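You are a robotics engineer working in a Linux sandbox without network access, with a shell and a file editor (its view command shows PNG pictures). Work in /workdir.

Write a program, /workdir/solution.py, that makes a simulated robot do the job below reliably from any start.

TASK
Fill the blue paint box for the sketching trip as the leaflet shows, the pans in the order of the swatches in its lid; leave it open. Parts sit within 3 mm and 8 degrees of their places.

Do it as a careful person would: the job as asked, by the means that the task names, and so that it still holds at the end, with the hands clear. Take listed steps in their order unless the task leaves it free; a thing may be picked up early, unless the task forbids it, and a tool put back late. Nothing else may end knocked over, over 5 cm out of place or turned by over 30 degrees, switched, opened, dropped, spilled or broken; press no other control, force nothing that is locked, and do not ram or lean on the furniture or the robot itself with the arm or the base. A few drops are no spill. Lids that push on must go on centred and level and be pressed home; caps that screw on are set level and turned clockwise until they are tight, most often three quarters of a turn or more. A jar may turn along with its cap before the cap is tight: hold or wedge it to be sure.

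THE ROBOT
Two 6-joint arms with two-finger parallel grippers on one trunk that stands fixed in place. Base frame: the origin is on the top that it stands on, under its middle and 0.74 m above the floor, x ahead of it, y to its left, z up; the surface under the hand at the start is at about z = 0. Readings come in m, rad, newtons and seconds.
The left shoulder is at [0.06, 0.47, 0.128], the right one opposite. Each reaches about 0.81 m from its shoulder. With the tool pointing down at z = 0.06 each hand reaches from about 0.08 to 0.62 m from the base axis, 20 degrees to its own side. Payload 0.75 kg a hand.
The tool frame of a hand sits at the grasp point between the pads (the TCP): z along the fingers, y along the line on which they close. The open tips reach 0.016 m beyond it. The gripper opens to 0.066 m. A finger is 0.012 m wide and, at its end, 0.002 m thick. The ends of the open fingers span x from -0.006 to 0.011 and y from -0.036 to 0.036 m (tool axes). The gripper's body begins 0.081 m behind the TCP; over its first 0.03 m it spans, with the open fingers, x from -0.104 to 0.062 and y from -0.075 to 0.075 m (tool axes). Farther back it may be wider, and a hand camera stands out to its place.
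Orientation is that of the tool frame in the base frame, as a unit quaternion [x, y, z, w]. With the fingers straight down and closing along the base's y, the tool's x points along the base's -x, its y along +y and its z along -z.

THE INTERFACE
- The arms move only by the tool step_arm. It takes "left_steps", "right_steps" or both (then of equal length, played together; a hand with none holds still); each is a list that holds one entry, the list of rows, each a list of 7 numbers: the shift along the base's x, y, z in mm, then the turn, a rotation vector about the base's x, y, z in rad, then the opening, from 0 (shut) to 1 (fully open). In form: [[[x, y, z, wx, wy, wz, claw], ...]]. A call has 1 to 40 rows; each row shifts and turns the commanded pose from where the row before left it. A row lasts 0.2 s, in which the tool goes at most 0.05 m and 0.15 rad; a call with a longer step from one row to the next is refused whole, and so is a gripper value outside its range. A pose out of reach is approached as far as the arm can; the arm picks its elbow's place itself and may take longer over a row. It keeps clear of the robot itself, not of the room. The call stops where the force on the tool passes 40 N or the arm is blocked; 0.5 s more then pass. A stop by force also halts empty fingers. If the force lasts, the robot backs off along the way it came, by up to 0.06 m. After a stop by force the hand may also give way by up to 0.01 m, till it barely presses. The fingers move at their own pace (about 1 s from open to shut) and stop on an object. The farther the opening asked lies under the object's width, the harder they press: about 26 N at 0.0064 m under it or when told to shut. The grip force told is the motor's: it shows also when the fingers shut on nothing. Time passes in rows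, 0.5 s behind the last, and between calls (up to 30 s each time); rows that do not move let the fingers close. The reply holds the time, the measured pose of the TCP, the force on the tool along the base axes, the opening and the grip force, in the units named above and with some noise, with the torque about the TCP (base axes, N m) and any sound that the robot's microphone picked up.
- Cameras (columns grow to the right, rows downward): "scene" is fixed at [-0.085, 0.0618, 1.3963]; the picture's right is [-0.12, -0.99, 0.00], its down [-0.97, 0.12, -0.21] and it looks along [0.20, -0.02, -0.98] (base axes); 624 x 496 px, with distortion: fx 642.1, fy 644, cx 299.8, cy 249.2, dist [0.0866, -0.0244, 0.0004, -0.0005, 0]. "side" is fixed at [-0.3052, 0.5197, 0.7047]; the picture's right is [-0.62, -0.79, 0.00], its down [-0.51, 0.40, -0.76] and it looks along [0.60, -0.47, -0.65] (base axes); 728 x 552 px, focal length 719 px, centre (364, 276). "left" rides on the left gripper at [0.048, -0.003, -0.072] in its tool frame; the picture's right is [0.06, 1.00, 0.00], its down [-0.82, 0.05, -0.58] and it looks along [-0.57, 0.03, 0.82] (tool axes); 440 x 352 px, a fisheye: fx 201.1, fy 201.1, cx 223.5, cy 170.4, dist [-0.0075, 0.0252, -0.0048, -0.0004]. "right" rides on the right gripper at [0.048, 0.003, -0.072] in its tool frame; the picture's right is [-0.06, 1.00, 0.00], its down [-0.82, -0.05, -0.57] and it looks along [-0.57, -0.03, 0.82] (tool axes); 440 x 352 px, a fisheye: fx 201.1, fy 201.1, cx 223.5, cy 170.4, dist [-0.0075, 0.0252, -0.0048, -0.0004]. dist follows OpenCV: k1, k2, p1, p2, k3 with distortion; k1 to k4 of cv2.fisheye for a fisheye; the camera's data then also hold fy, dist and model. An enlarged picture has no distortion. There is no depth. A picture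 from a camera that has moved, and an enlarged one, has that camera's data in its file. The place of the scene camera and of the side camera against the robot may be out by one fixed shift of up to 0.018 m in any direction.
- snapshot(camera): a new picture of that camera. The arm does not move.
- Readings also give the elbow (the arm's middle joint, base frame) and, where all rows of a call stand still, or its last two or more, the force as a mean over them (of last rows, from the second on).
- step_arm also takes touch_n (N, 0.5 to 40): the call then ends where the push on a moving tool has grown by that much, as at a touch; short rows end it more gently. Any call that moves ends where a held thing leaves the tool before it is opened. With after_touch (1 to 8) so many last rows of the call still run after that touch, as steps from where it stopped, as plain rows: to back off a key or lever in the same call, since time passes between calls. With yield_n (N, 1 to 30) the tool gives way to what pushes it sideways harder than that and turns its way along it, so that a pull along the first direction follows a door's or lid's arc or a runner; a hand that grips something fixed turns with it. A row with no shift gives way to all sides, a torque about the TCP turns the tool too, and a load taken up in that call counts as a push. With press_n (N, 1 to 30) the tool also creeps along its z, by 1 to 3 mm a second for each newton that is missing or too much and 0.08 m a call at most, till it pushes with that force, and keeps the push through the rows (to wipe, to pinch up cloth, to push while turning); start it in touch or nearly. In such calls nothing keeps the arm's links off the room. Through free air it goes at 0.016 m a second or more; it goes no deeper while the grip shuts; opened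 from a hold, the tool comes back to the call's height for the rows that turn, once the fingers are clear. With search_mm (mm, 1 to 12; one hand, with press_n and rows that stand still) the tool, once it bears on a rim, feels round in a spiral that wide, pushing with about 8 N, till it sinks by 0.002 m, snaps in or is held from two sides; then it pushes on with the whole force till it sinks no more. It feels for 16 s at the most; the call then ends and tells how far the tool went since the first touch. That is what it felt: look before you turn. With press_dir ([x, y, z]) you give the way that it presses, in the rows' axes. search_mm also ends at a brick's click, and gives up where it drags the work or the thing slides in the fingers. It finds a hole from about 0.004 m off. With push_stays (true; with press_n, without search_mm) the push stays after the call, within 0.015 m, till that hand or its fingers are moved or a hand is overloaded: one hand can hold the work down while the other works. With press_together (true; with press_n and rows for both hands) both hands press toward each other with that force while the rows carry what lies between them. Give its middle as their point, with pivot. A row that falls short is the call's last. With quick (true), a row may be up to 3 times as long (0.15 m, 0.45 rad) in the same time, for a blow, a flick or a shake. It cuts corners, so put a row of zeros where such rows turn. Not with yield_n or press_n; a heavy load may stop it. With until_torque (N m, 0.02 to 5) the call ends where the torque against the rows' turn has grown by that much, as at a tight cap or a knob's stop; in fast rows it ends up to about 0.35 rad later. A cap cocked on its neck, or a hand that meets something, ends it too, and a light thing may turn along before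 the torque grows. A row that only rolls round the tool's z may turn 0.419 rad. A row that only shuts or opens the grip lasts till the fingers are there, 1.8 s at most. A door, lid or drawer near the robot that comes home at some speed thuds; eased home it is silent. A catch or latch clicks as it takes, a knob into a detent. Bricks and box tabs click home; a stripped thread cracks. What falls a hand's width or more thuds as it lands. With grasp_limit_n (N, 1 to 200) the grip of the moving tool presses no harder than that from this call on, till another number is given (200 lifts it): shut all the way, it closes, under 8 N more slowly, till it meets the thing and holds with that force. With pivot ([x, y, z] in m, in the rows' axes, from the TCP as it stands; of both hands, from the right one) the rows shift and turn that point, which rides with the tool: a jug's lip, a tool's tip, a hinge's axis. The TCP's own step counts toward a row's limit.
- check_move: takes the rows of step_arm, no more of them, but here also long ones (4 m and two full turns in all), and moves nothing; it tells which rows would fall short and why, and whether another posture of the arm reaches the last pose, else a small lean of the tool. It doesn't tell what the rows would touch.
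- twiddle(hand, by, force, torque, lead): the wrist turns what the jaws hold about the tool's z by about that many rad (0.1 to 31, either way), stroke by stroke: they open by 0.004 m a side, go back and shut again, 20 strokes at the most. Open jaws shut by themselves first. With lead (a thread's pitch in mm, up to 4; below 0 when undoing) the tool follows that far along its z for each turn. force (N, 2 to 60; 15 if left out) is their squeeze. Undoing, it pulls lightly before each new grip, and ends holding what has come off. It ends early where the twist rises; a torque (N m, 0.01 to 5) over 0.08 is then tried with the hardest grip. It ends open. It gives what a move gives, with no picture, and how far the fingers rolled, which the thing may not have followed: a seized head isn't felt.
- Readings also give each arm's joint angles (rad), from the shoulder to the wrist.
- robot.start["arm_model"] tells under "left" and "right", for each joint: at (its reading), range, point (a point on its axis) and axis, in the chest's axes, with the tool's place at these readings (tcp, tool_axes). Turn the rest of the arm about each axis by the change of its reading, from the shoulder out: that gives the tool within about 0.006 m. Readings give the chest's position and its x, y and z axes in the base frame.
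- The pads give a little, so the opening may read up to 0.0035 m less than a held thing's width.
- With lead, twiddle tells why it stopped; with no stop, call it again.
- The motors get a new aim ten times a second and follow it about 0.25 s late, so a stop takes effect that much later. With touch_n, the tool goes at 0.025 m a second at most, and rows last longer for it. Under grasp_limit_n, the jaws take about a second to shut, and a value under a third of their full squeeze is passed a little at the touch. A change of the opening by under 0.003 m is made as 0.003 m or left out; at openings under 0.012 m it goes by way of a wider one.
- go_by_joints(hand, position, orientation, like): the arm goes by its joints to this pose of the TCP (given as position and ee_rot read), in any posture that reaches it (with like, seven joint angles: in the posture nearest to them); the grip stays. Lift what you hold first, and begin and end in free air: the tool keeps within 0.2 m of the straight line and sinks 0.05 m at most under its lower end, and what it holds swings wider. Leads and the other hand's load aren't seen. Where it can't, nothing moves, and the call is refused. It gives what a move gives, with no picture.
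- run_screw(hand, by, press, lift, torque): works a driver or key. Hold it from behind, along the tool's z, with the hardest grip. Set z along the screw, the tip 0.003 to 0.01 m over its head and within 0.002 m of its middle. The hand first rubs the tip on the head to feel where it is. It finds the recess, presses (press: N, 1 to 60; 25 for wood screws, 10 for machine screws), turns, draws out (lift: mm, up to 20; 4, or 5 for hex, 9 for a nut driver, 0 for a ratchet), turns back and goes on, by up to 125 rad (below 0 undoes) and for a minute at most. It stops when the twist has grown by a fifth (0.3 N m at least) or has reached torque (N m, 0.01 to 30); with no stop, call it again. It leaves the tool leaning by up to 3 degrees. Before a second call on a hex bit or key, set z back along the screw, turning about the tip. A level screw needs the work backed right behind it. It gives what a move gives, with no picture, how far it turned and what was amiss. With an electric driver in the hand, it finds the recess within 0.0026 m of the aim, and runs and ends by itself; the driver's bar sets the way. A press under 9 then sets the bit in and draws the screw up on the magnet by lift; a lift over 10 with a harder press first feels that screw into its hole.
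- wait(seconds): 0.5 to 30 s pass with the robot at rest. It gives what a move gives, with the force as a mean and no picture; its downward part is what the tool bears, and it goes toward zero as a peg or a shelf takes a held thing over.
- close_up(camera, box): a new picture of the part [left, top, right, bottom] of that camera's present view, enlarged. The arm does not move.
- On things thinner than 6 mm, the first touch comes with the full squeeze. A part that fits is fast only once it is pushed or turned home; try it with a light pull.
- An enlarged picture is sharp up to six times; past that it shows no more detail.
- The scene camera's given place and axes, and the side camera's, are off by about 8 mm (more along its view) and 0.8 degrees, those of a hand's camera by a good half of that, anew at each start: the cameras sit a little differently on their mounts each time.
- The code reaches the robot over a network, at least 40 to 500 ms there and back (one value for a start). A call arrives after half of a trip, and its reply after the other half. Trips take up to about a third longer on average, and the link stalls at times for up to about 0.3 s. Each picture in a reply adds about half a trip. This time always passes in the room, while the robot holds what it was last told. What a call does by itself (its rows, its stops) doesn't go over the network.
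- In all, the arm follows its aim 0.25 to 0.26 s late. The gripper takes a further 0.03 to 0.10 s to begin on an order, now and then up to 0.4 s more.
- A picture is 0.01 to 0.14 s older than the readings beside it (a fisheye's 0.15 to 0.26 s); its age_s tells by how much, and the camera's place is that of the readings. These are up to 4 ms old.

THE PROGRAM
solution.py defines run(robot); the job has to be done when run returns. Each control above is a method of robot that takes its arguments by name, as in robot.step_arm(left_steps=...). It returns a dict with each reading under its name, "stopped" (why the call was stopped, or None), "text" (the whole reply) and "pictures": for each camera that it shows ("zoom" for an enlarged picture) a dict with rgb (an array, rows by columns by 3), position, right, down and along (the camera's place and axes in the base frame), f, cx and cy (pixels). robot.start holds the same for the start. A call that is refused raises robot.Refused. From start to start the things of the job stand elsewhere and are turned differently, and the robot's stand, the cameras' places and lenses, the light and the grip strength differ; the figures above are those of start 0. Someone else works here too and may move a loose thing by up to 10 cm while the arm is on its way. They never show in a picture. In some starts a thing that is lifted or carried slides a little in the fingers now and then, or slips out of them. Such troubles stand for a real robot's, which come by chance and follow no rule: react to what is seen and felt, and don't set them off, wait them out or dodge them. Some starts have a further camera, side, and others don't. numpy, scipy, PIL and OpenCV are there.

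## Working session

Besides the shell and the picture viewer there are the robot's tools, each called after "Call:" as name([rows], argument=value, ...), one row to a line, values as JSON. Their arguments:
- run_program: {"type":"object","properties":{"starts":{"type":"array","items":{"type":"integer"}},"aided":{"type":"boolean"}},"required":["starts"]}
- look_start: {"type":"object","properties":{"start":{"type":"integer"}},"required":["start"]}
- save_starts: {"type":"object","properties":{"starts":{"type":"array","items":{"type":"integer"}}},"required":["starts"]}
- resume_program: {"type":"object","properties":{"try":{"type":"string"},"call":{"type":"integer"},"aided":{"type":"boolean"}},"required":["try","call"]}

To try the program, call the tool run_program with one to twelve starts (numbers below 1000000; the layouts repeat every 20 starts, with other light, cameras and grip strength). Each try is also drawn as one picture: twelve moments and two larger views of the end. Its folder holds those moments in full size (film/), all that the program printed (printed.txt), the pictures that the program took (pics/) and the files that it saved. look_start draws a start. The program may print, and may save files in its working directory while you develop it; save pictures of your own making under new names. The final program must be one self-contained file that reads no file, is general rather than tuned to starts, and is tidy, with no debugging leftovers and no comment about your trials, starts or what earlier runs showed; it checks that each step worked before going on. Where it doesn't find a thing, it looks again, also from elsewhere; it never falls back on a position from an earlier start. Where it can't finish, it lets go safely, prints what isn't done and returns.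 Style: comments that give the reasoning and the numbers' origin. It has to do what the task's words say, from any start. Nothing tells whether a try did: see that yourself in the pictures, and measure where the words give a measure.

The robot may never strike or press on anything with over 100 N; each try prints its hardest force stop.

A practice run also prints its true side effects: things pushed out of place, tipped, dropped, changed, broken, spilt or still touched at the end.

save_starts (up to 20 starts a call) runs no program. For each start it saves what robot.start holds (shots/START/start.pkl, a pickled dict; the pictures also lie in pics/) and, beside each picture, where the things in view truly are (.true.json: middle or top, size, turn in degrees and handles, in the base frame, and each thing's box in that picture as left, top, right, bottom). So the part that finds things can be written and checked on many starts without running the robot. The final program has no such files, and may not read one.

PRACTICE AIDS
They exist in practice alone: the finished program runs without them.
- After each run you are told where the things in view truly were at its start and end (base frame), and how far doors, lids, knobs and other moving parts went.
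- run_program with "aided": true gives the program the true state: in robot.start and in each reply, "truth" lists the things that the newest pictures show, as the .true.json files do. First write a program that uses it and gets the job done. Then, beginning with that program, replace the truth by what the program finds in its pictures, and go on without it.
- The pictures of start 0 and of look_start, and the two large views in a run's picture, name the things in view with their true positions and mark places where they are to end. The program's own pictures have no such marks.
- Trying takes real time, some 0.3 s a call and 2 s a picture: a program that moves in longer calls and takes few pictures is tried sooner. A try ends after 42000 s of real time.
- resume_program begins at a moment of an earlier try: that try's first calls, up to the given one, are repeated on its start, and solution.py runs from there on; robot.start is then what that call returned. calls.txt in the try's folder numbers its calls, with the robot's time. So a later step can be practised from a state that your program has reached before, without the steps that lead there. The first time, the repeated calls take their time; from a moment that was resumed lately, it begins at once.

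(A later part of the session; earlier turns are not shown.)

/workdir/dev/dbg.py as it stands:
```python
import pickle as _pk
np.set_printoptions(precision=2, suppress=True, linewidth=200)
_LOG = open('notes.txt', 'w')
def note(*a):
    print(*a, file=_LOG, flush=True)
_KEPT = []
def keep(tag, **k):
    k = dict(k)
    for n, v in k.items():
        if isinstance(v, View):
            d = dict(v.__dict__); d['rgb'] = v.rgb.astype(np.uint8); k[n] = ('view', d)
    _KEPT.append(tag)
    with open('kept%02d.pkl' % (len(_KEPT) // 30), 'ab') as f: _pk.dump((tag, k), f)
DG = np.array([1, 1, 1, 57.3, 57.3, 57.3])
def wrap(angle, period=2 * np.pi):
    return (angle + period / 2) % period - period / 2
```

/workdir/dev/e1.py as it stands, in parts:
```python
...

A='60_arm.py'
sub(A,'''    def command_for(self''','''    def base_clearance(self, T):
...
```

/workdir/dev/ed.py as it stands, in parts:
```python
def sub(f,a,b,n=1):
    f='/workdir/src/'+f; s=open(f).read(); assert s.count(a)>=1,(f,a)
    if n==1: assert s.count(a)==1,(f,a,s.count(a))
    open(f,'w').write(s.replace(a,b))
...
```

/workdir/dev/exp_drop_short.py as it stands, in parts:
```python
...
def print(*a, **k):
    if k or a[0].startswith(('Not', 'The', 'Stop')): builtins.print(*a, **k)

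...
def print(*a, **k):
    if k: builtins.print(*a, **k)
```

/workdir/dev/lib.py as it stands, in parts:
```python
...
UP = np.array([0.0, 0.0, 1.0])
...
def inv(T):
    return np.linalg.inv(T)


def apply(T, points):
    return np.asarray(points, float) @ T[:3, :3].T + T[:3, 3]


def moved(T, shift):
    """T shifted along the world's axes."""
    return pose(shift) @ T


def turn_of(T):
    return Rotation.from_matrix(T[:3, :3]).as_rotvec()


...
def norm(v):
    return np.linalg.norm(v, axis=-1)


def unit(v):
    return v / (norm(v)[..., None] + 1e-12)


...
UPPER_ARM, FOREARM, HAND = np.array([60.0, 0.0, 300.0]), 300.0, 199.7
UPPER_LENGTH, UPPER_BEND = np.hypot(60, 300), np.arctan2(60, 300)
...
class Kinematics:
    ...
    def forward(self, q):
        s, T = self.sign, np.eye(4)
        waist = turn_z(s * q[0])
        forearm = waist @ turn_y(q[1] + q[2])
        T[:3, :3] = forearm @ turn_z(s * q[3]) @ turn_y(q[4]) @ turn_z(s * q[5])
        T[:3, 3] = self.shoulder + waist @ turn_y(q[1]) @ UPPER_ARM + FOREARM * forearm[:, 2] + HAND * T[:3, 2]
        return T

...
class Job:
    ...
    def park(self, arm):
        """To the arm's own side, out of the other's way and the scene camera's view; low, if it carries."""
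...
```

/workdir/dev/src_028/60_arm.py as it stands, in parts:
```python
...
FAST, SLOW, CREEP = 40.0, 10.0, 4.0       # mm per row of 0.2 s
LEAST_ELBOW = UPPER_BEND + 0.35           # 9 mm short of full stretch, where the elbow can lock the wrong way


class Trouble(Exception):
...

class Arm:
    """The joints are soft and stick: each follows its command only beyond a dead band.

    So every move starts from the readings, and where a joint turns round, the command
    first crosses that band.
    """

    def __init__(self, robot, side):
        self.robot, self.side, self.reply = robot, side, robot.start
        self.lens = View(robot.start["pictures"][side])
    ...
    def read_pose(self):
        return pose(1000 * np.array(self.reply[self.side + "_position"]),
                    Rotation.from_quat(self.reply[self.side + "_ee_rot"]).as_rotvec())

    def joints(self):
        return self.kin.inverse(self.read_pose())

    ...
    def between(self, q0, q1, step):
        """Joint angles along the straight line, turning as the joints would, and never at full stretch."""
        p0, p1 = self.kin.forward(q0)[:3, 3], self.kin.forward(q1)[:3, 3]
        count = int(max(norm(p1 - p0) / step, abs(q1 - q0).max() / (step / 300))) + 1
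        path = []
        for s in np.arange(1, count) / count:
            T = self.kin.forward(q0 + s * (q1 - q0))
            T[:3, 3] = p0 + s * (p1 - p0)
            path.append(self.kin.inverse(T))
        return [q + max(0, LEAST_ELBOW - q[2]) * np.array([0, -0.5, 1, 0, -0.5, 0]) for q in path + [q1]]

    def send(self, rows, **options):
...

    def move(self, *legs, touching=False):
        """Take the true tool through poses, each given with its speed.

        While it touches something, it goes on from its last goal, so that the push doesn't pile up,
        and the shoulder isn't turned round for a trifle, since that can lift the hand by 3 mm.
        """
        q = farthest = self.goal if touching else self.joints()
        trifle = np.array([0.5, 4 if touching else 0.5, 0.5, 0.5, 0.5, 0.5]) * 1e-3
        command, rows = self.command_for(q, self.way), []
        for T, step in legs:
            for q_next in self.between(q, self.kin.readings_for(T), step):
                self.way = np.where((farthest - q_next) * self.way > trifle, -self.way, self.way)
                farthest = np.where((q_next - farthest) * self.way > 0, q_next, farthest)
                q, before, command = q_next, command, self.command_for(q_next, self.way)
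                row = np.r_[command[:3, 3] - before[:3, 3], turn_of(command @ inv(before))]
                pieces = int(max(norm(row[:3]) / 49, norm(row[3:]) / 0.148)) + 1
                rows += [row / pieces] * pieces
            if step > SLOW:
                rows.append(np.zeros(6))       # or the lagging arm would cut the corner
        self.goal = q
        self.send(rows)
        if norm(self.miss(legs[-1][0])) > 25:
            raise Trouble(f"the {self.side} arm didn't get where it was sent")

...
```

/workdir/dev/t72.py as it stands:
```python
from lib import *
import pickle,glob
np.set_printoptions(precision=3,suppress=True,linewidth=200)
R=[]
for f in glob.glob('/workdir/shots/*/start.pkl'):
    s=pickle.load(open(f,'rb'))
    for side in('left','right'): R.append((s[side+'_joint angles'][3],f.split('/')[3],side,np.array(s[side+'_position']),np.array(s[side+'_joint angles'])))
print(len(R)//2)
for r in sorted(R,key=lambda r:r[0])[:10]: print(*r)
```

```bash
cd /workdir/dev; python3 t72.py; python3 - <<'EOF'
from ed import *
sub('60_arm.py','''class Arm:
''','''def rows_between(before, after):
    """The rows from one commanded pose to the next, each within 50 mm and 0.15 rad."""
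    row = np.r_[after[:3, 3] - before[:3, 3], turn_of(after @ inv(before))]
    pieces = int(max(norm(row[:3]) / 49, norm(row[3:]) / 0.148)) + 1
    return [row / pieces] * pieces


class Arm:
''')
between('60_arm.py','''                row = np.r_[command[:3, 3] - before''','''            if step > SLOW:''','''                rows += rows_between(before, command)
''')
sub('60_arm.py','''    def move(self, *legs''','''    def bend_elbow(self):
        """Bend a straight elbow the right way. If the hand were just drawn in, it could fold backward and lock.

        So the arm is raised while reaching 10 mm too far, which keeps it straight. Then forearm and
        hand pitch down together, and the elbow takes its share of that turn.
        """
        q = self.joints()
        q = q + (UPPER_BEND - q[2]) * ELBOW_ONLY
        poses = [self.read_pose()]
        for lift, bend, beyond in ((0.1, 0, 10), (0.2, 0, 10), (0.3, 0, 10), (0.3, 0, 10), (0.3, 0, 10),
                                   (0.3, 0.12, 5), (0.3, 0.24, 0), (0.3, 0.36, 0)):
            bent = q + (0, -lift, bend, 0, 0, 0)
            T = self.kin.forward(bent)
            poses.append(moved(T, beyond * unit(apply(T, -UP * HAND) - self.kin.shoulder)))
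        self.send([row for pair in zip(poses, poses[1:]) for row in rows_between(*pair)])

    def move(self, *legs''')
sub('60_arm.py','np.array([0, -0.5, 1, 0, -0.5, 0]) for q in path','ELBOW_ONLY for q in path')
sub('60_arm.py','''where the elbow can lock the wrong way
''','''where the elbow can lock the wrong way
ELBOW_ONLY = np.array([0, -0.5, 1, 0, -0.5, 0])       # bending it like this draws the hand straight in
''')
sub('60_arm.py','ELBOW_ONLY','FOLDING',0)
EOF
cat > exp_e2.py <<'EOF'
def run(robot):
    job = Job(robot); arm = job.arms[1]; job.park(arm=job.arms[0])
    def show(t): r = arm.reply; print(t, r['right_joint angles'][1:6:2], r['right_position'], end='; ')
    q0 = arm.joints()
    show('start'); arm.bend_elbow(); show('bent'); job.park(arm); show('parked')
    for k in range(2):
        arm.move((arm.kin.forward(q0), FAST))
        T = arm.read_pose(); out = unit(apply(T, -UP * HAND) - arm.kin.shoulder)
        q = arm.joints(); q += (UPPER_BEND - q[2]) * FOLDING
        A = moved(T, 20 * out); B = moved(arm.kin.forward(q - (0, 0, 0, 0, .3, 0)), -15 * out)
        try: arm.send(rows_between(T, A) + [np.zeros(6)] * 5 + rows_between(A, B) + [np.zeros(6)] * 2 + [np.r_[12 * out, 0, 0, 0]])
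        except Trouble as e: print(e)
        show('locked?'); arm.bend_elbow(); show('bent'); job.park(arm); show('parked')
EOF
cd ..; python3 build.py dev/dbg.py dev/exp_e2.py
```

```text
41
0.18 53 right [ 0.352 -0.023  0.211] [0.991 0.897 0.    0.18  0.002 2.075 0.988]
0.272 9 right [ 0.352 -0.025  0.21 ] [0.99  0.853 0.    0.272 0.003 2.033 0.986]
0.4 11 right [0.289 0.007 0.211] [1.122 0.787 0.    0.4   0.002 1.972 1.119]
0.405 131 right [0.289 0.006 0.211] [1.122 0.784 0.    0.405 0.002 1.972 1.119]
0.426 129 right [0.289 0.006 0.21 ] [1.121 0.773 0.    0.426 0.003 1.96  1.117]
0.431 12 right [0.289 0.006 0.211] [1.122 0.77  0.    0.431 0.002 1.955 1.117]
0.496 112 right [0.288 0.003 0.211] [1.121 0.737 0.    0.496 0.002 1.929 1.115]
0.543 93 right [ 0.289 -0.     0.21 ] [1.117 0.712 0.    0.543 0.002 1.906 1.114]
0.571 72 right [ 0.289 -0.002  0.211] [1.115 0.695 0.    0.571 0.002 1.894 1.112]
0.579 153 right [ 0.35  -0.039  0.21 ] [0.977 0.691 0.    0.579 0.002 1.89  0.974]
```

Call:
run_program(starts=[53], aided=true)

```text
start 53: the program crashed; ended at 9 s after 3 calls; force stops 0; side effects: none; picture: runs/032_start53/film.png
truly, at the start (base frame, m): blue paint box middle [0.183, -0.033, 0.008], turned -103.0 degrees; large yellow paint pan middle [0.139, 0.27, 0.006], turned -106.0 degrees; large orange paint pan middle [0.172, 0.153, 0.006], turned -130.0 degrees; large red paint pan middle [0.359, 0.095, 0.006], turned 140.0 degrees; large pink paint pan middle [0.314, 0.277, 0.006], turned 20.0 degrees; large purple paint pan middle [0.361, 0.366, 0.006], turned 66.0 degrees; large blue paint pan middle [0.061, 0.304, 0.006], turned 158.0 degrees; large teal paint pan middle [0.106, 0.173, 0.006], turned 164.0 degrees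; large green paint pan middle [0.276, 0.38, 0.006], turned -41.0 degrees; large beige paint pan middle [0.258, 0.249, 0.006], turned 99.0 degrees; large brown paint pan middle [0.042, 0.248, 0.006], turned -69.0 degrees; large grey paint pan middle [0.366, 0.175, 0.006], turned -101.0 degrees; large black paint pan middle [0.246, 0.135, 0.006], turned 7.0 degrees; little water cup middle [0.027, -0.21, 0.011], turned -7.0 degrees; little water cup middle [0.009, -0.285, 0.011], turned 127.0 degrees; blotting block middle [0.264, -0.356, 0.01], turned 110.0 degrees
truly, at the end (base frame, m): blue paint box middle [0.183, -0.033, 0.008], turned -103.0 degrees; large yellow paint pan middle [0.139, 0.27, 0.006], turned -106.0 degrees; large orange paint pan middle [0.172, 0.153, 0.006], turned -130.0 degrees; large red paint pan middle [0.359, 0.095, 0.006], turned 140.0 degrees; large pink paint pan middle [0.314, 0.277, 0.006], turned 20.0 degrees; large purple paint pan middle [0.361, 0.366, 0.006], turned 66.0 degrees; large blue paint pan middle [0.061, 0.304, 0.006], turned 158.0 degrees; large teal paint pan middle [0.106, 0.173, 0.006], turned 164.0 degrees; large green paint pan middle [0.276, 0.38, 0.006], turned -41.0 degrees; large beige paint pan middle [0.258, 0.249, 0.006], turned 99.0 degrees; large brown paint pan middle [0.042, 0.248, 0.006], turned -69.0 degrees; large grey paint pan middle [0.366, 0.175, 0.006], turned -101.0 degrees; large black paint pan middle [0.246, 0.135, 0.006], turned 7.0 degrees; little water cup middle [0.027, -0.21, 0.011], turned -7.0 degrees; little water cup middle [0.009, -0.285, 0.011], turned 127.0 degrees; blotting block middle [0.264, -0.356, 0.01], turned 110.0 degrees
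start [0.897, 0.18, 2.075] [0.3522, -0.0233, 0.2115]; bent [0.887, 0.171, 2.079] [0.352, -0.0246, 0.2188]; Traceback (most recent call last):
  File "<frozen runpy>", line 203, in _run_module_as_main
  File "<frozen runpy>", line 88, in _run_code
  File "solution.py", line 1973, in run
    show('start'); arm.bend_elbow(); show('bent'); job.park(arm); show('parked')
                                                   ~~~~~~~~^^^^^
  File "solution.py", line 1449, in park
    arm.move((raised(arm.tool(), 200), FAST), (target, FAST))
    ~~~~~~~~^^^^^^^^^^^^^^^^^^^^^^^^^^^^^^^^^^^^^^^^^^^^^^^^^
  File "solution.py", line 1066, in move
    self.send(rows)
    ~~~~~~~~~^^^^^^
  File "solution.py", line 1030, in send
    raise Trouble(f"the {self.side} arm was stopped: {self.reply['stopped']}")
<run_path>.Trouble: the right arm was stopped: stopped in row 16 (right hand): the arm was blocked; the commanded pose is now the measured one
```

```bash
cd /workdir && cat src/60_arm.py
```

```text
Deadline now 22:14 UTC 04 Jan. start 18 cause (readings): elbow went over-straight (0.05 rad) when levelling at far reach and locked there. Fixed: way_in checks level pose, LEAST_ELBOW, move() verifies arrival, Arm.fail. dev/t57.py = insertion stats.
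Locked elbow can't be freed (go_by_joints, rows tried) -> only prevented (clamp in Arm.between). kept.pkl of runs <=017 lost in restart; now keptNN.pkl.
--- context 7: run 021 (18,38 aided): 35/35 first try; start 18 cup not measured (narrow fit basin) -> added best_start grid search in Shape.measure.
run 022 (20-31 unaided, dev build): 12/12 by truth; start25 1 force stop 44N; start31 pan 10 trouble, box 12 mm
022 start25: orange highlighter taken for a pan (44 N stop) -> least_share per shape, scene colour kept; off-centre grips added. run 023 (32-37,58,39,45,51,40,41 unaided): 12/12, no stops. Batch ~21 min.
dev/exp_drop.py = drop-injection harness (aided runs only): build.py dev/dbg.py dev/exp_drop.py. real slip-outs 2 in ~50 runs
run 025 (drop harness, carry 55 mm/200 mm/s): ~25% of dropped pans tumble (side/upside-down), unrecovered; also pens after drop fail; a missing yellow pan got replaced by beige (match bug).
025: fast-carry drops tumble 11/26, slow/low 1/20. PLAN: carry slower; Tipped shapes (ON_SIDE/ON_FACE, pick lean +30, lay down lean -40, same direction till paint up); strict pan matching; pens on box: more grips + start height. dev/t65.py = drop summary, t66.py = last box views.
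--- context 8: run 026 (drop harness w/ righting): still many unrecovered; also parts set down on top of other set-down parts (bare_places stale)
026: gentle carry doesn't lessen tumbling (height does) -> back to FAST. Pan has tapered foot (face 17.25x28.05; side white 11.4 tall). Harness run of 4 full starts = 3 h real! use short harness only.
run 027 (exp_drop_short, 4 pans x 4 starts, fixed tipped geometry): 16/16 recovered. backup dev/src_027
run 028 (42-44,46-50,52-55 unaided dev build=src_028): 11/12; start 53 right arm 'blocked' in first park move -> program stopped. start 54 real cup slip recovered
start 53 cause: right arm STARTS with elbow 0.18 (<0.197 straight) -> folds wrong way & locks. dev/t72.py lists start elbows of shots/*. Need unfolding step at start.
# ---------------------------------------------------------------------------
# Moving one arm, and looking with its camera.
# ---------------------------------------------------------------------------

FULL_OPENING = 66.0
FINGER_GAP = 4.5       # between an open finger and a part: twice what the arm lands off at worst
FAST, SLOW, CREEP = 40.0, 10.0, 4.0       # mm per row of 0.2 s
LEAST_ELBOW = UPPER_BEND + 0.35           # 9 mm short of full stretch, where the elbow can lock the wrong way
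FOLDING = np.array([0, -0.5, 1, 0, -0.5, 0])       # bending it like this draws the hand straight in


class Trouble(Exception):
    """A step didn't work out; the caller decides how to go on."""


# Points on the gripper, in the tool's frame: the rail, the camera, the bracket opposite, the wrist.
HAND_POINTS = np.vstack([
    block_corners((-28, 0, 28), (-75, -38, 0, 38, 75), (-81, -125)),
    block_corners((45, 66), (-16, 16), (-62, -110)),
    block_corners((-65, -104), (-28, 28), (-81, -140)),
    block_corners((-40, 0, 40), (-45, 0, 45), (-170, -230)),
    block_corners((-12, 18), (-55, 55), (-35,)),
])


def fingertip_points(opening):
    """Points on the outside of both fingers' last 15 mm, in the tool's frame."""
    return np.array([(x, side * (opening / 2 + y), z) for z, y in ((16, 2.5), (11, 5.5), (6, 8.5), (1, 11.5))
                     for x in (-3, 3.3, 10) for side in (-1, 1)])


def finger_corners(opening, side):
    """A hull round one finger in the tool's frame: a wedge from the tip back to the rail."""
    sections = ((16, (-2, 9), 2.5), (-6, (-6, 13), 16), (-30, (-11, 18), 36), (-62, (-18, 24), 36))
    return np.array([(x, side * (opening / 2 + y), z) for z, xs, thick in sections for x in xs for y in (0, thick)])


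def fingertip_edges(opening):
    """The outline of the fingers' inner faces toward the tip, where the camera sees past them."""
    end, flank = np.array([1.0, 0, 0]), unit(np.array([-0.178, 0, -1.0]))
    rows = []
    for y in (-opening / 2, opening / 2):
        corner = np.array([-1.7, y, 16.0])
        rows += [[corner + s * end, end, UP] for s in np.linspace(1, 9, 12)]
        rows += [[corner + s * flank, flank, -end] for s in np.linspace(2, 30, 20)]
    return np.array(rows)


def rows_between(before, after):
    """The rows from one commanded pose to the next, each within 50 mm and 0.15 rad."""
    row = np.r_[after[:3, 3] - before[:3, 3], turn_of(after @ inv(before))]
    pieces = int(max(norm(row[:3]) / 49, norm(row[3:]) / 0.148)) + 1
    return [row / pieces] * pieces


class Arm:
    """The joints are soft and stick: each follows its command only beyond a dead band.

    So every move starts from the readings, and where a joint turns round, the command
    first crosses that band.
    """

    def __init__(self, robot, side):
        self.robot, self.side, self.reply = robot, side, robot.start
        self.lens = View(robot.start["pictures"][side])
        self.kin = Kinematics(side, inv(self.read_pose()) @ self.lens.told)
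        self.way = np.ones(6)               # the direction in which each joint last moved
        self.goal = self.joints()           # where the last move should have ended
        self.asked_opening = FULL_OPENING
        self.settled = True
        self.held = self.hold = None        # the shape between the fingers, and the tool's pose in its frame

    def read_pose(self):
        return pose(1000 * np.array(self.reply[self.side + "_position"]),
                    Rotation.from_quat(self.reply[self.side + "_ee_rot"]).as_rotvec())

    def joints(self):
        return self.kin.inverse(self.read_pose())

    def tool(self):
        return self.kin.true_tool(self.joints())

    def opening(self):
        return 1000 * self.reply[self.side + "_gripper_width"]

    def reach_margin(self, T):
        """How far (rad) the joints would be from their ends, and from a nearly straight elbow or wrist."""
        q = self.kin.readings_for(T)
        return min(*(q - JOINT_RANGE[:, 0]), *(JOINT_RANGE[:, 1] - q), q[2] - LEAST_ELBOW - 0.05, q[4] - 0.3)

    def base_clearance(self, T):
        """How far the hand would be from the 100 mm round the shoulder that the robot keeps clear, by its readings."""
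        points = apply(self.kin.forward(self.kin.readings_for(T)), HAND_POINTS)
        return norm((points - self.kin.shoulder)[:, :2]).min() - 100

    def command_for(self, q, way):
        """The command under which the joints come to rest at q, having moved in these directions.

        The bands' half widths were measured by rocking each joint. The shoulder's grows
        with its load, and gravity shifts it by about its own half width.
        """
        band = np.array([0.0025, 0.001 + 0.034 * abs(self.kin.load(q)[0]), 0.0055, 0.0028, 0.0022, 0.0028])
        return self.kin.forward(q + (way - np.eye(6)[1]) * band)

    def between(self, q0, q1, step):
        """Joint angles along the straight line, turning as the joints would, and never at full stretch."""
        p0, p1 = self.kin.forward(q0)[:3, 3], self.kin.forward(q1)[:3, 3]
        count = int(max(norm(p1 - p0) / step, abs(q1 - q0).max() / (step / 300))) + 1
        path = []
        for s in np.arange(1, count) / count:
            T = self.kin.forward(q0 + s * (q1 - q0))
            T[:3, 3] = p0 + s * (p1 - p0)
            path.append(self.kin.inverse(T))
        return [q + max(0, LEAST_ELBOW - q[2]) * FOLDING for q in path + [q1]]

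    def send(self, rows, **options):
        rows = [[*map(float, row), self.asked_opening / FULL_OPENING] for row in rows]
        self.settled = False
        for first in range(0, len(rows), 40):
            self.reply = self.robot.step_arm(**{self.side + "_steps": [rows[first:first + 40]]}, **options)
            if self.reply["stopped"]:
                self.way, self.goal = np.ones(6), self.joints()       # a stop sets the command to the readings
                raise Trouble(f"the {self.side} arm was stopped: {self.reply['stopped']}")

    def bend_elbow(self):
        """Bend a straight elbow the right way. If the hand were just drawn in, it could fold backward and lock.

        So the arm is raised while reaching 10 mm too far, which keeps it straight. Then forearm and
        hand pitch down together, and the elbow takes its share of that turn.
        """
        q = self.joints()
        q = q + (UPPER_BEND - q[2]) * FOLDING
        poses = [self.read_pose()]
        for lift, bend, beyond in ((0.1, 0, 10), (0.2, 0, 10), (0.3, 0, 10), (0.3, 0, 10), (0.3, 0, 10),
                                   (0.3, 0.12, 5), (0.3, 0.24, 0), (0.3, 0.36, 0)):
            bent = q + (0, -lift, bend, 0, 0, 0)
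            T = self.kin.forward(bent)
            poses.append(moved(T, beyond * unit(apply(T, -UP * HAND) - self.kin.shoulder)))
        self.send([row for pair in zip(poses, poses[1:]) for row in rows_between(*pair)])

    def move(self, *legs, touching=False):
        """Take the true tool through poses, each given with its speed.

        While it touches something, it goes on from its last goal, so that the push doesn't pile up,
        and the shoulder isn't turned round for a trifle, since that can lift the hand by 3 mm.
        """
        q = farthest = self.goal if touching else self.joints()
        trifle = np.array([0.5, 4 if touching else 0.5, 0.5, 0.5, 0.5, 0.5]) * 1e-3
        command, rows = self.command_for(q, self.way), []
        for T, step in legs:
            for q_next in self.between(q, self.kin.readings_for(T), step):
                self.way = np.where((farthest - q_next) * self.way > trifle, -self.way, self.way)
                farthest = np.where((q_next - farthest) * self.way > 0, q_next, farthest)
                q, before, command = q_next, command, self.command_for(q_next, self.way)
                rows += rows_between(before, command)
            if step > SLOW:
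                rows.append(np.zeros(6))       # or the lagging arm would cut the corner
        self.goal = q
        self.send(rows)
        if norm(self.miss(legs[-1][0])) > 25:
            raise Trouble(f"the {self.side} arm didn't get where it was sent")

    def miss(self, T):
        """How far the fingertips are from where T has them."""
        return (self.tool() @ TIP - T @ TIP)[:3, 3]

    def descend(self, T, heights):
        """Come down over T in stages. Joints that keep turning one way follow best; each stage corrects the last."""
        for height in heights:
            self.move((moved(T, UP * height), CREEP))

    def lift(self, height):
        """Straight up from a touch, the first 3 mm slowly."""
        here = self.tool()
        self.move((moved(here, UP * 3), CREEP), (moved(here, UP * height), SLOW), touching=True)

    def open_to(self, opening):
        self.asked_opening = min(opening, FULL_OPENING)
        self.send([np.zeros(6)])

    def grip(self, shape, T):
        """Close on the part that lies at T; the fingers push it to their middle."""
        self.asked_opening = 0.0
        self.send([np.zeros(6)] * 2, grasp_limit_n=shape.force)
        self.held, self.hold = shape, inv(T) @ self.tool()
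        self.hold = self.hold @ pose((0, inv(self.hold)[1, 3], 0))

    def holds(self):
        """Whether the opening fits the part. Sponge gives by up to a quarter."""
        return self.held is not None and 0.7 < self.opening() / self.held.width(self.hold) < 1.1

    def held_pose(self):
        return self.tool() @ inv(self.hold)

    def held_size(self):
        size = list(self.held.size)
        across = np.argmax(abs(self.hold[:2, 1]))
        size[across] = min(size[across], self.opening() + 0.5)
        return size

    def release(self):
        self.open_to(self.held.width(self.hold) + 2 * FINGER_GAP)
        self.held = None

    def settle(self):
        """Let the arm come to rest: a picture is up to 0.26 s older than the readings that go with it."""
        if not self.settled:
            self.reply, self.settled = self.robot.wait(seconds=0.5), True

    def look(self, points=None, margin=6):
        """The hand camera's whole picture, or the part of it round these world points, enlarged."""
        self.settle()
        if points is None:
            picture = self.robot.snapshot(camera=self.side)["pictures"][self.side]
        else:
            self.lens.camera = self.tool() @ self.kin.mount()
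            # Enlarged pictures have a plain lens, which stretches too much beyond this range.
            pixels = np.clip(self.lens.project(points), (90, 15), (355, 260))
            box = np.r_[pixels.min(0) - margin, pixels.max(0) + margin]
            picture = self.robot.close_up(camera=self.side, box=box.tolist())["pictures"]["zoom"]
        view = View(picture)
        view.joints = self.kin.inverse(view.told @ inv(self.kin.told_mount))
        view.tool = self.kin.true_tool(view.joints)
        view.camera = view.tool @ self.kin.mount()
        for side in (-1, 1):
            view.hide(apply(view.tool, finger_corners(self.opening(), side)))
        return view

    def find_fingertips(self):
        """Learn where the camera sits from where the open fingers are in its picture."""
        edges = fingertip_edges(self.opening())
        view = self.look(apply(self.tool(), edges[:, 0]), margin=22)
        view.hidden[:] = 0
        light = cv2.GaussianBlur(view.rgb, (0, 0), 0.8).max(2)
        black = np.percentile(light, 8) + 10
        image = np.clip(light / black, 1.2, 2.4) / 0.4
        fit = fit_edges(view, image, edges, view.tool, view.tool, [6, 4, 8] + [1e-4] * 3, (40, 25, 12, 6, 3, 2))
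        if fit.share > 0.6:
            self.kin.seen_mount = inv(fit.pose) @ view.camera
        return fit.share > 0.6
```

```bash
cd /workdir && cat dev/exp_e2.py; cat src/40_kinematics.py; diff -r dev/src_028 src
```

```text
def run(robot):
    job = Job(robot); arm = job.arms[1]; job.park(arm=job.arms[0])
    def show(t): r = arm.reply; print(t, r['right_joint angles'][1:6:2], r['right_position'], end='; ')
    q0 = arm.joints()
    show('start'); arm.bend_elbow(); show('bent'); job.park(arm); show('parked')
    for k in range(2):
        arm.move((arm.kin.forward(q0), FAST))
        T = arm.read_pose(); out = unit(apply(T, -UP * HAND) - arm.kin.shoulder)
        q = arm.joints(); q += (UPPER_BEND - q[2]) * FOLDING
        A = moved(T, 20 * out); B = moved(arm.kin.forward(q - (0, 0, 0, 0, .3, 0)), -15 * out)
        try: arm.send(rows_between(T, A) + [np.zeros(6)] * 5 + rows_between(A, B) + [np.zeros(6)] * 2 + [np.r_[12 * out, 0, 0, 0]])
        except Trouble as e: print(e)
        show('locked?'); arm.bend_elbow(); show('bent'); job.park(arm); show('parked')
# ---------------------------------------------------------------------------
# The arms' kinematics, from the arm model in robot.start.
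# ---------------------------------------------------------------------------

UPPER_ARM, FOREARM, HAND = np.array([60.0, 0.0, 300.0]), 300.0, 199.7
UPPER_LENGTH, UPPER_BEND = np.hypot(60, 300), np.arctan2(60, 300)
JOINT_RANGE = np.array([(-3.05, 3.05), (-1.815, 1.222), (0.035, 3.107), (-3.05, 3.05), (-1.83, 2.2), (-3.05, 3.05)])
DOWN = pose(turn=(0, np.pi, 0))       # fingers down, closing along the world's y
TIP = pose((3.3, 0.0, 16.0))          # the middle between the fingertips, which are 10 mm wide


def turn_y(a):
    c, s = np.cos(a), np.sin(a)
    return np.array([[c, 0, s], [0, 1, 0], [-s, 0, c]])


def turn_z(a):
    c, s = np.cos(a), np.sin(a)
    return np.array([[c, -s, 0], [s, c, 0], [0, 0, 1]])


def tool_pose(tip, yaw=0.0, lean=0.0):
    """The tool with its fingertips at this point, turned by yaw and leaning about its closing line."""
    return flat(*tip, yaw) @ DOWN @ pose(turn=(0, lean, 0)) @ inv(TIP)


class Kinematics:
    """One arm: the ideal chain that the readings follow, and the errors that the real one has.

    The errors are six joint offsets, three sags (shoulder, elbow and wrist give way with
    the load on them), the shoulder's place in the world, and the hand camera's place and
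    turn on its mount.
    """

    ERROR_SPREAD = np.r_[[0.03, 0.02, 0.02, 0.05, 0.05, 0.05], [0.02] * 3, [25, 25, 1], [0.4] * 3, [0.008] * 3]

    def __init__(self, side, mount):
        self.sign = -1 if side == "left" else 1       # the left arm's roll joints count the other way
        self.shoulder = np.array([60.0, -470.0 * self.sign, 128.0])
        self.told_mount = mount                       # the camera on the tool, as the pictures state it
        self.seen_mount = mount                       # and as the fingertips in its picture show it
        self.errors = np.zeros(18)

    def forward(self, q):
        s, T = self.sign, np.eye(4)
        waist = turn_z(s * q[0])
        forearm = waist @ turn_y(q[1] + q[2])
        T[:3, :3] = forearm @ turn_z(s * q[3]) @ turn_y(q[4]) @ turn_z(s * q[5])
        T[:3, 3] = self.shoulder + waist @ turn_y(q[1]) @ UPPER_ARM + FOREARM * forearm[:, 2] + HAND * T[:3, 2]
        return T

    def inverse(self, T):
        """Joint angles with the elbow up; out of reach, the elbow's angle is that of a straight arm."""
        s = self.sign
        wrist = T[:3, 3] - HAND * T[:3, 2] - self.shoulder
        azimuth = np.arctan2(wrist[1], wrist[0])
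        cosine = (wrist @ wrist - UPPER_LENGTH**2 - FOREARM**2) / (2 * UPPER_LENGTH * FOREARM)
        bend = np.arccos(np.clip(cosine, -1, 1))
        upper = (np.arctan2(np.hypot(wrist[0], wrist[1]), wrist[2])
                 - np.arctan2(FOREARM * np.sin(bend), UPPER_LENGTH + FOREARM * np.cos(bend)))
        M = (turn_z(azimuth) @ turn_y(upper + bend)).T @ T[:3, :3]
        return np.array([s * azimuth, upper - UPPER_BEND, bend + UPPER_BEND, s * np.arctan2(M[1, 2], M[0, 2]),
                         np.arccos(np.clip(M[2, 2], -1, 1)), s * np.arctan2(M[2, 1], -M[2, 0])])

    @staticmethod
    def load(q):
        """The weight's moment about shoulder, elbow and wrist, up to a factor (m of lever)."""
        wrist = 0.05 * np.sin(q[1] + q[2] + q[4])
        elbow = wrist + 0.21 * np.sin(q[1] + q[2])
        return np.array([elbow + 0.306 * np.sin(q[1] + UPPER_BEND), elbow, wrist])

    def offsets(self, q, errors):
        offsets = errors[:6].copy()
        offsets[[1, 2, 4]] += errors[6:9] * self.load(q)
        return offsets

    def true_tool(self, q, errors=None):
        """Where the tool really is at these joint readings."""
        errors = self.errors if errors is None else errors
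        return moved(self.forward(q + self.offsets(q, errors)), errors[9:12])

    def readings_for(self, T):
        """The joint readings at which the tool really is at T."""
        q = self.inverse(moved(T, -self.errors[9:12]))
        return q - self.offsets(q - self.offsets(q, self.errors), self.errors)

    def mount(self, errors=None):
        errors = self.errors if errors is None else errors
        return TIP @ pose(errors[12:15], errors[15:]) @ inv(TIP) @ self.seen_mount

    def calibrate(self, sightings):
        """Fit the errors to pairs of joint readings and true camera poses; gives the misfits in mm."""
        def misfits(errors):
            mount = self.mount(errors)
            # Compared at the tool, where it matters. 0.1 degree weighs as much as 0.4 mm.
            return np.array([twist_of(inv(camera @ inv(mount)) @ self.true_tool(q, errors))
                             for q, camera in sightings]) * ([1] * 3 + [230] * 3)

        def residuals(x):
            return np.r_[misfits(x * self.ERROR_SPREAD).ravel() / 0.4, x]

        self.errors = least_squares(residuals, self.errors / self.ERROR_SPREAD).x * self.ERROR_SPREAD
        return norm(misfits(self.errors))
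diff -r dev/src_028/60_arm.py src/60_arm.py
8a9
> FOLDING = np.array([0, -0.5, 1, 0, -0.5, 0])       # bending it like this draws the hand straight in
47a49,55
> def rows_between(before, after):
>     """The rows from one commanded pose to the next, each within 50 mm and 0.15 rad."""
>     row = np.r_[after[:3, 3] - before[:3, 3], turn_of(after @ inv(before))]
>     pieces = int(max(norm(row[:3]) / 49, norm(row[3:]) / 0.148)) + 1
>     return [row / pieces] * pieces
> 
> 
106c114
<         return [q + max(0, LEAST_ELBOW - q[2]) * np.array([0, -0.5, 1, 0, -0.5, 0]) for q in path + [q1]]
---
>         return [q + max(0, LEAST_ELBOW - q[2]) * FOLDING for q in path + [q1]]
116a125,140
>     def bend_elbow(self):
>         """Bend a straight elbow the right way. If the hand were just drawn in, it could fold backward and lock.
> 
>         So the arm is raised while reaching 10 mm too far, which keeps it straight. Then forearm and
>         hand pitch down together, and the elbow takes its share of that turn.
>         """
>         q = self.joints()
>         q = q + (UPPER_BEND - q[2]) * FOLDING
>         poses = [self.read_pose()]
>         for lift, bend, beyond in ((0.1, 0, 10), (0.2, 0, 10), (0.3, 0, 10), (0.3, 0, 10), (0.3, 0, 10),
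>                                    (0.3, 0.12, 5), (0.3, 0.24, 0), (0.3, 0.36, 0)):
>             bent = q + (0, -lift, bend, 0, 0, 0)
>             T = self.kin.forward(bent)
>             poses.append(moved(T, beyond * unit(apply(T, -UP * HAND) - self.kin.shoulder)))
>         self.send([row for pair in zip(poses, poses[1:]) for row in rows_between(*pair)])
> 
131,133c155
<                 row = np.r_[command[:3, 3] - before[:3, 3], turn_of(command @ inv(before))]
<                 pieces = int(max(norm(row[:3]) / 49, norm(row[3:]) / 0.148)) + 1
<                 rows += [row / pieces] * pieces
---
>                 rows += rows_between(before, command)
```

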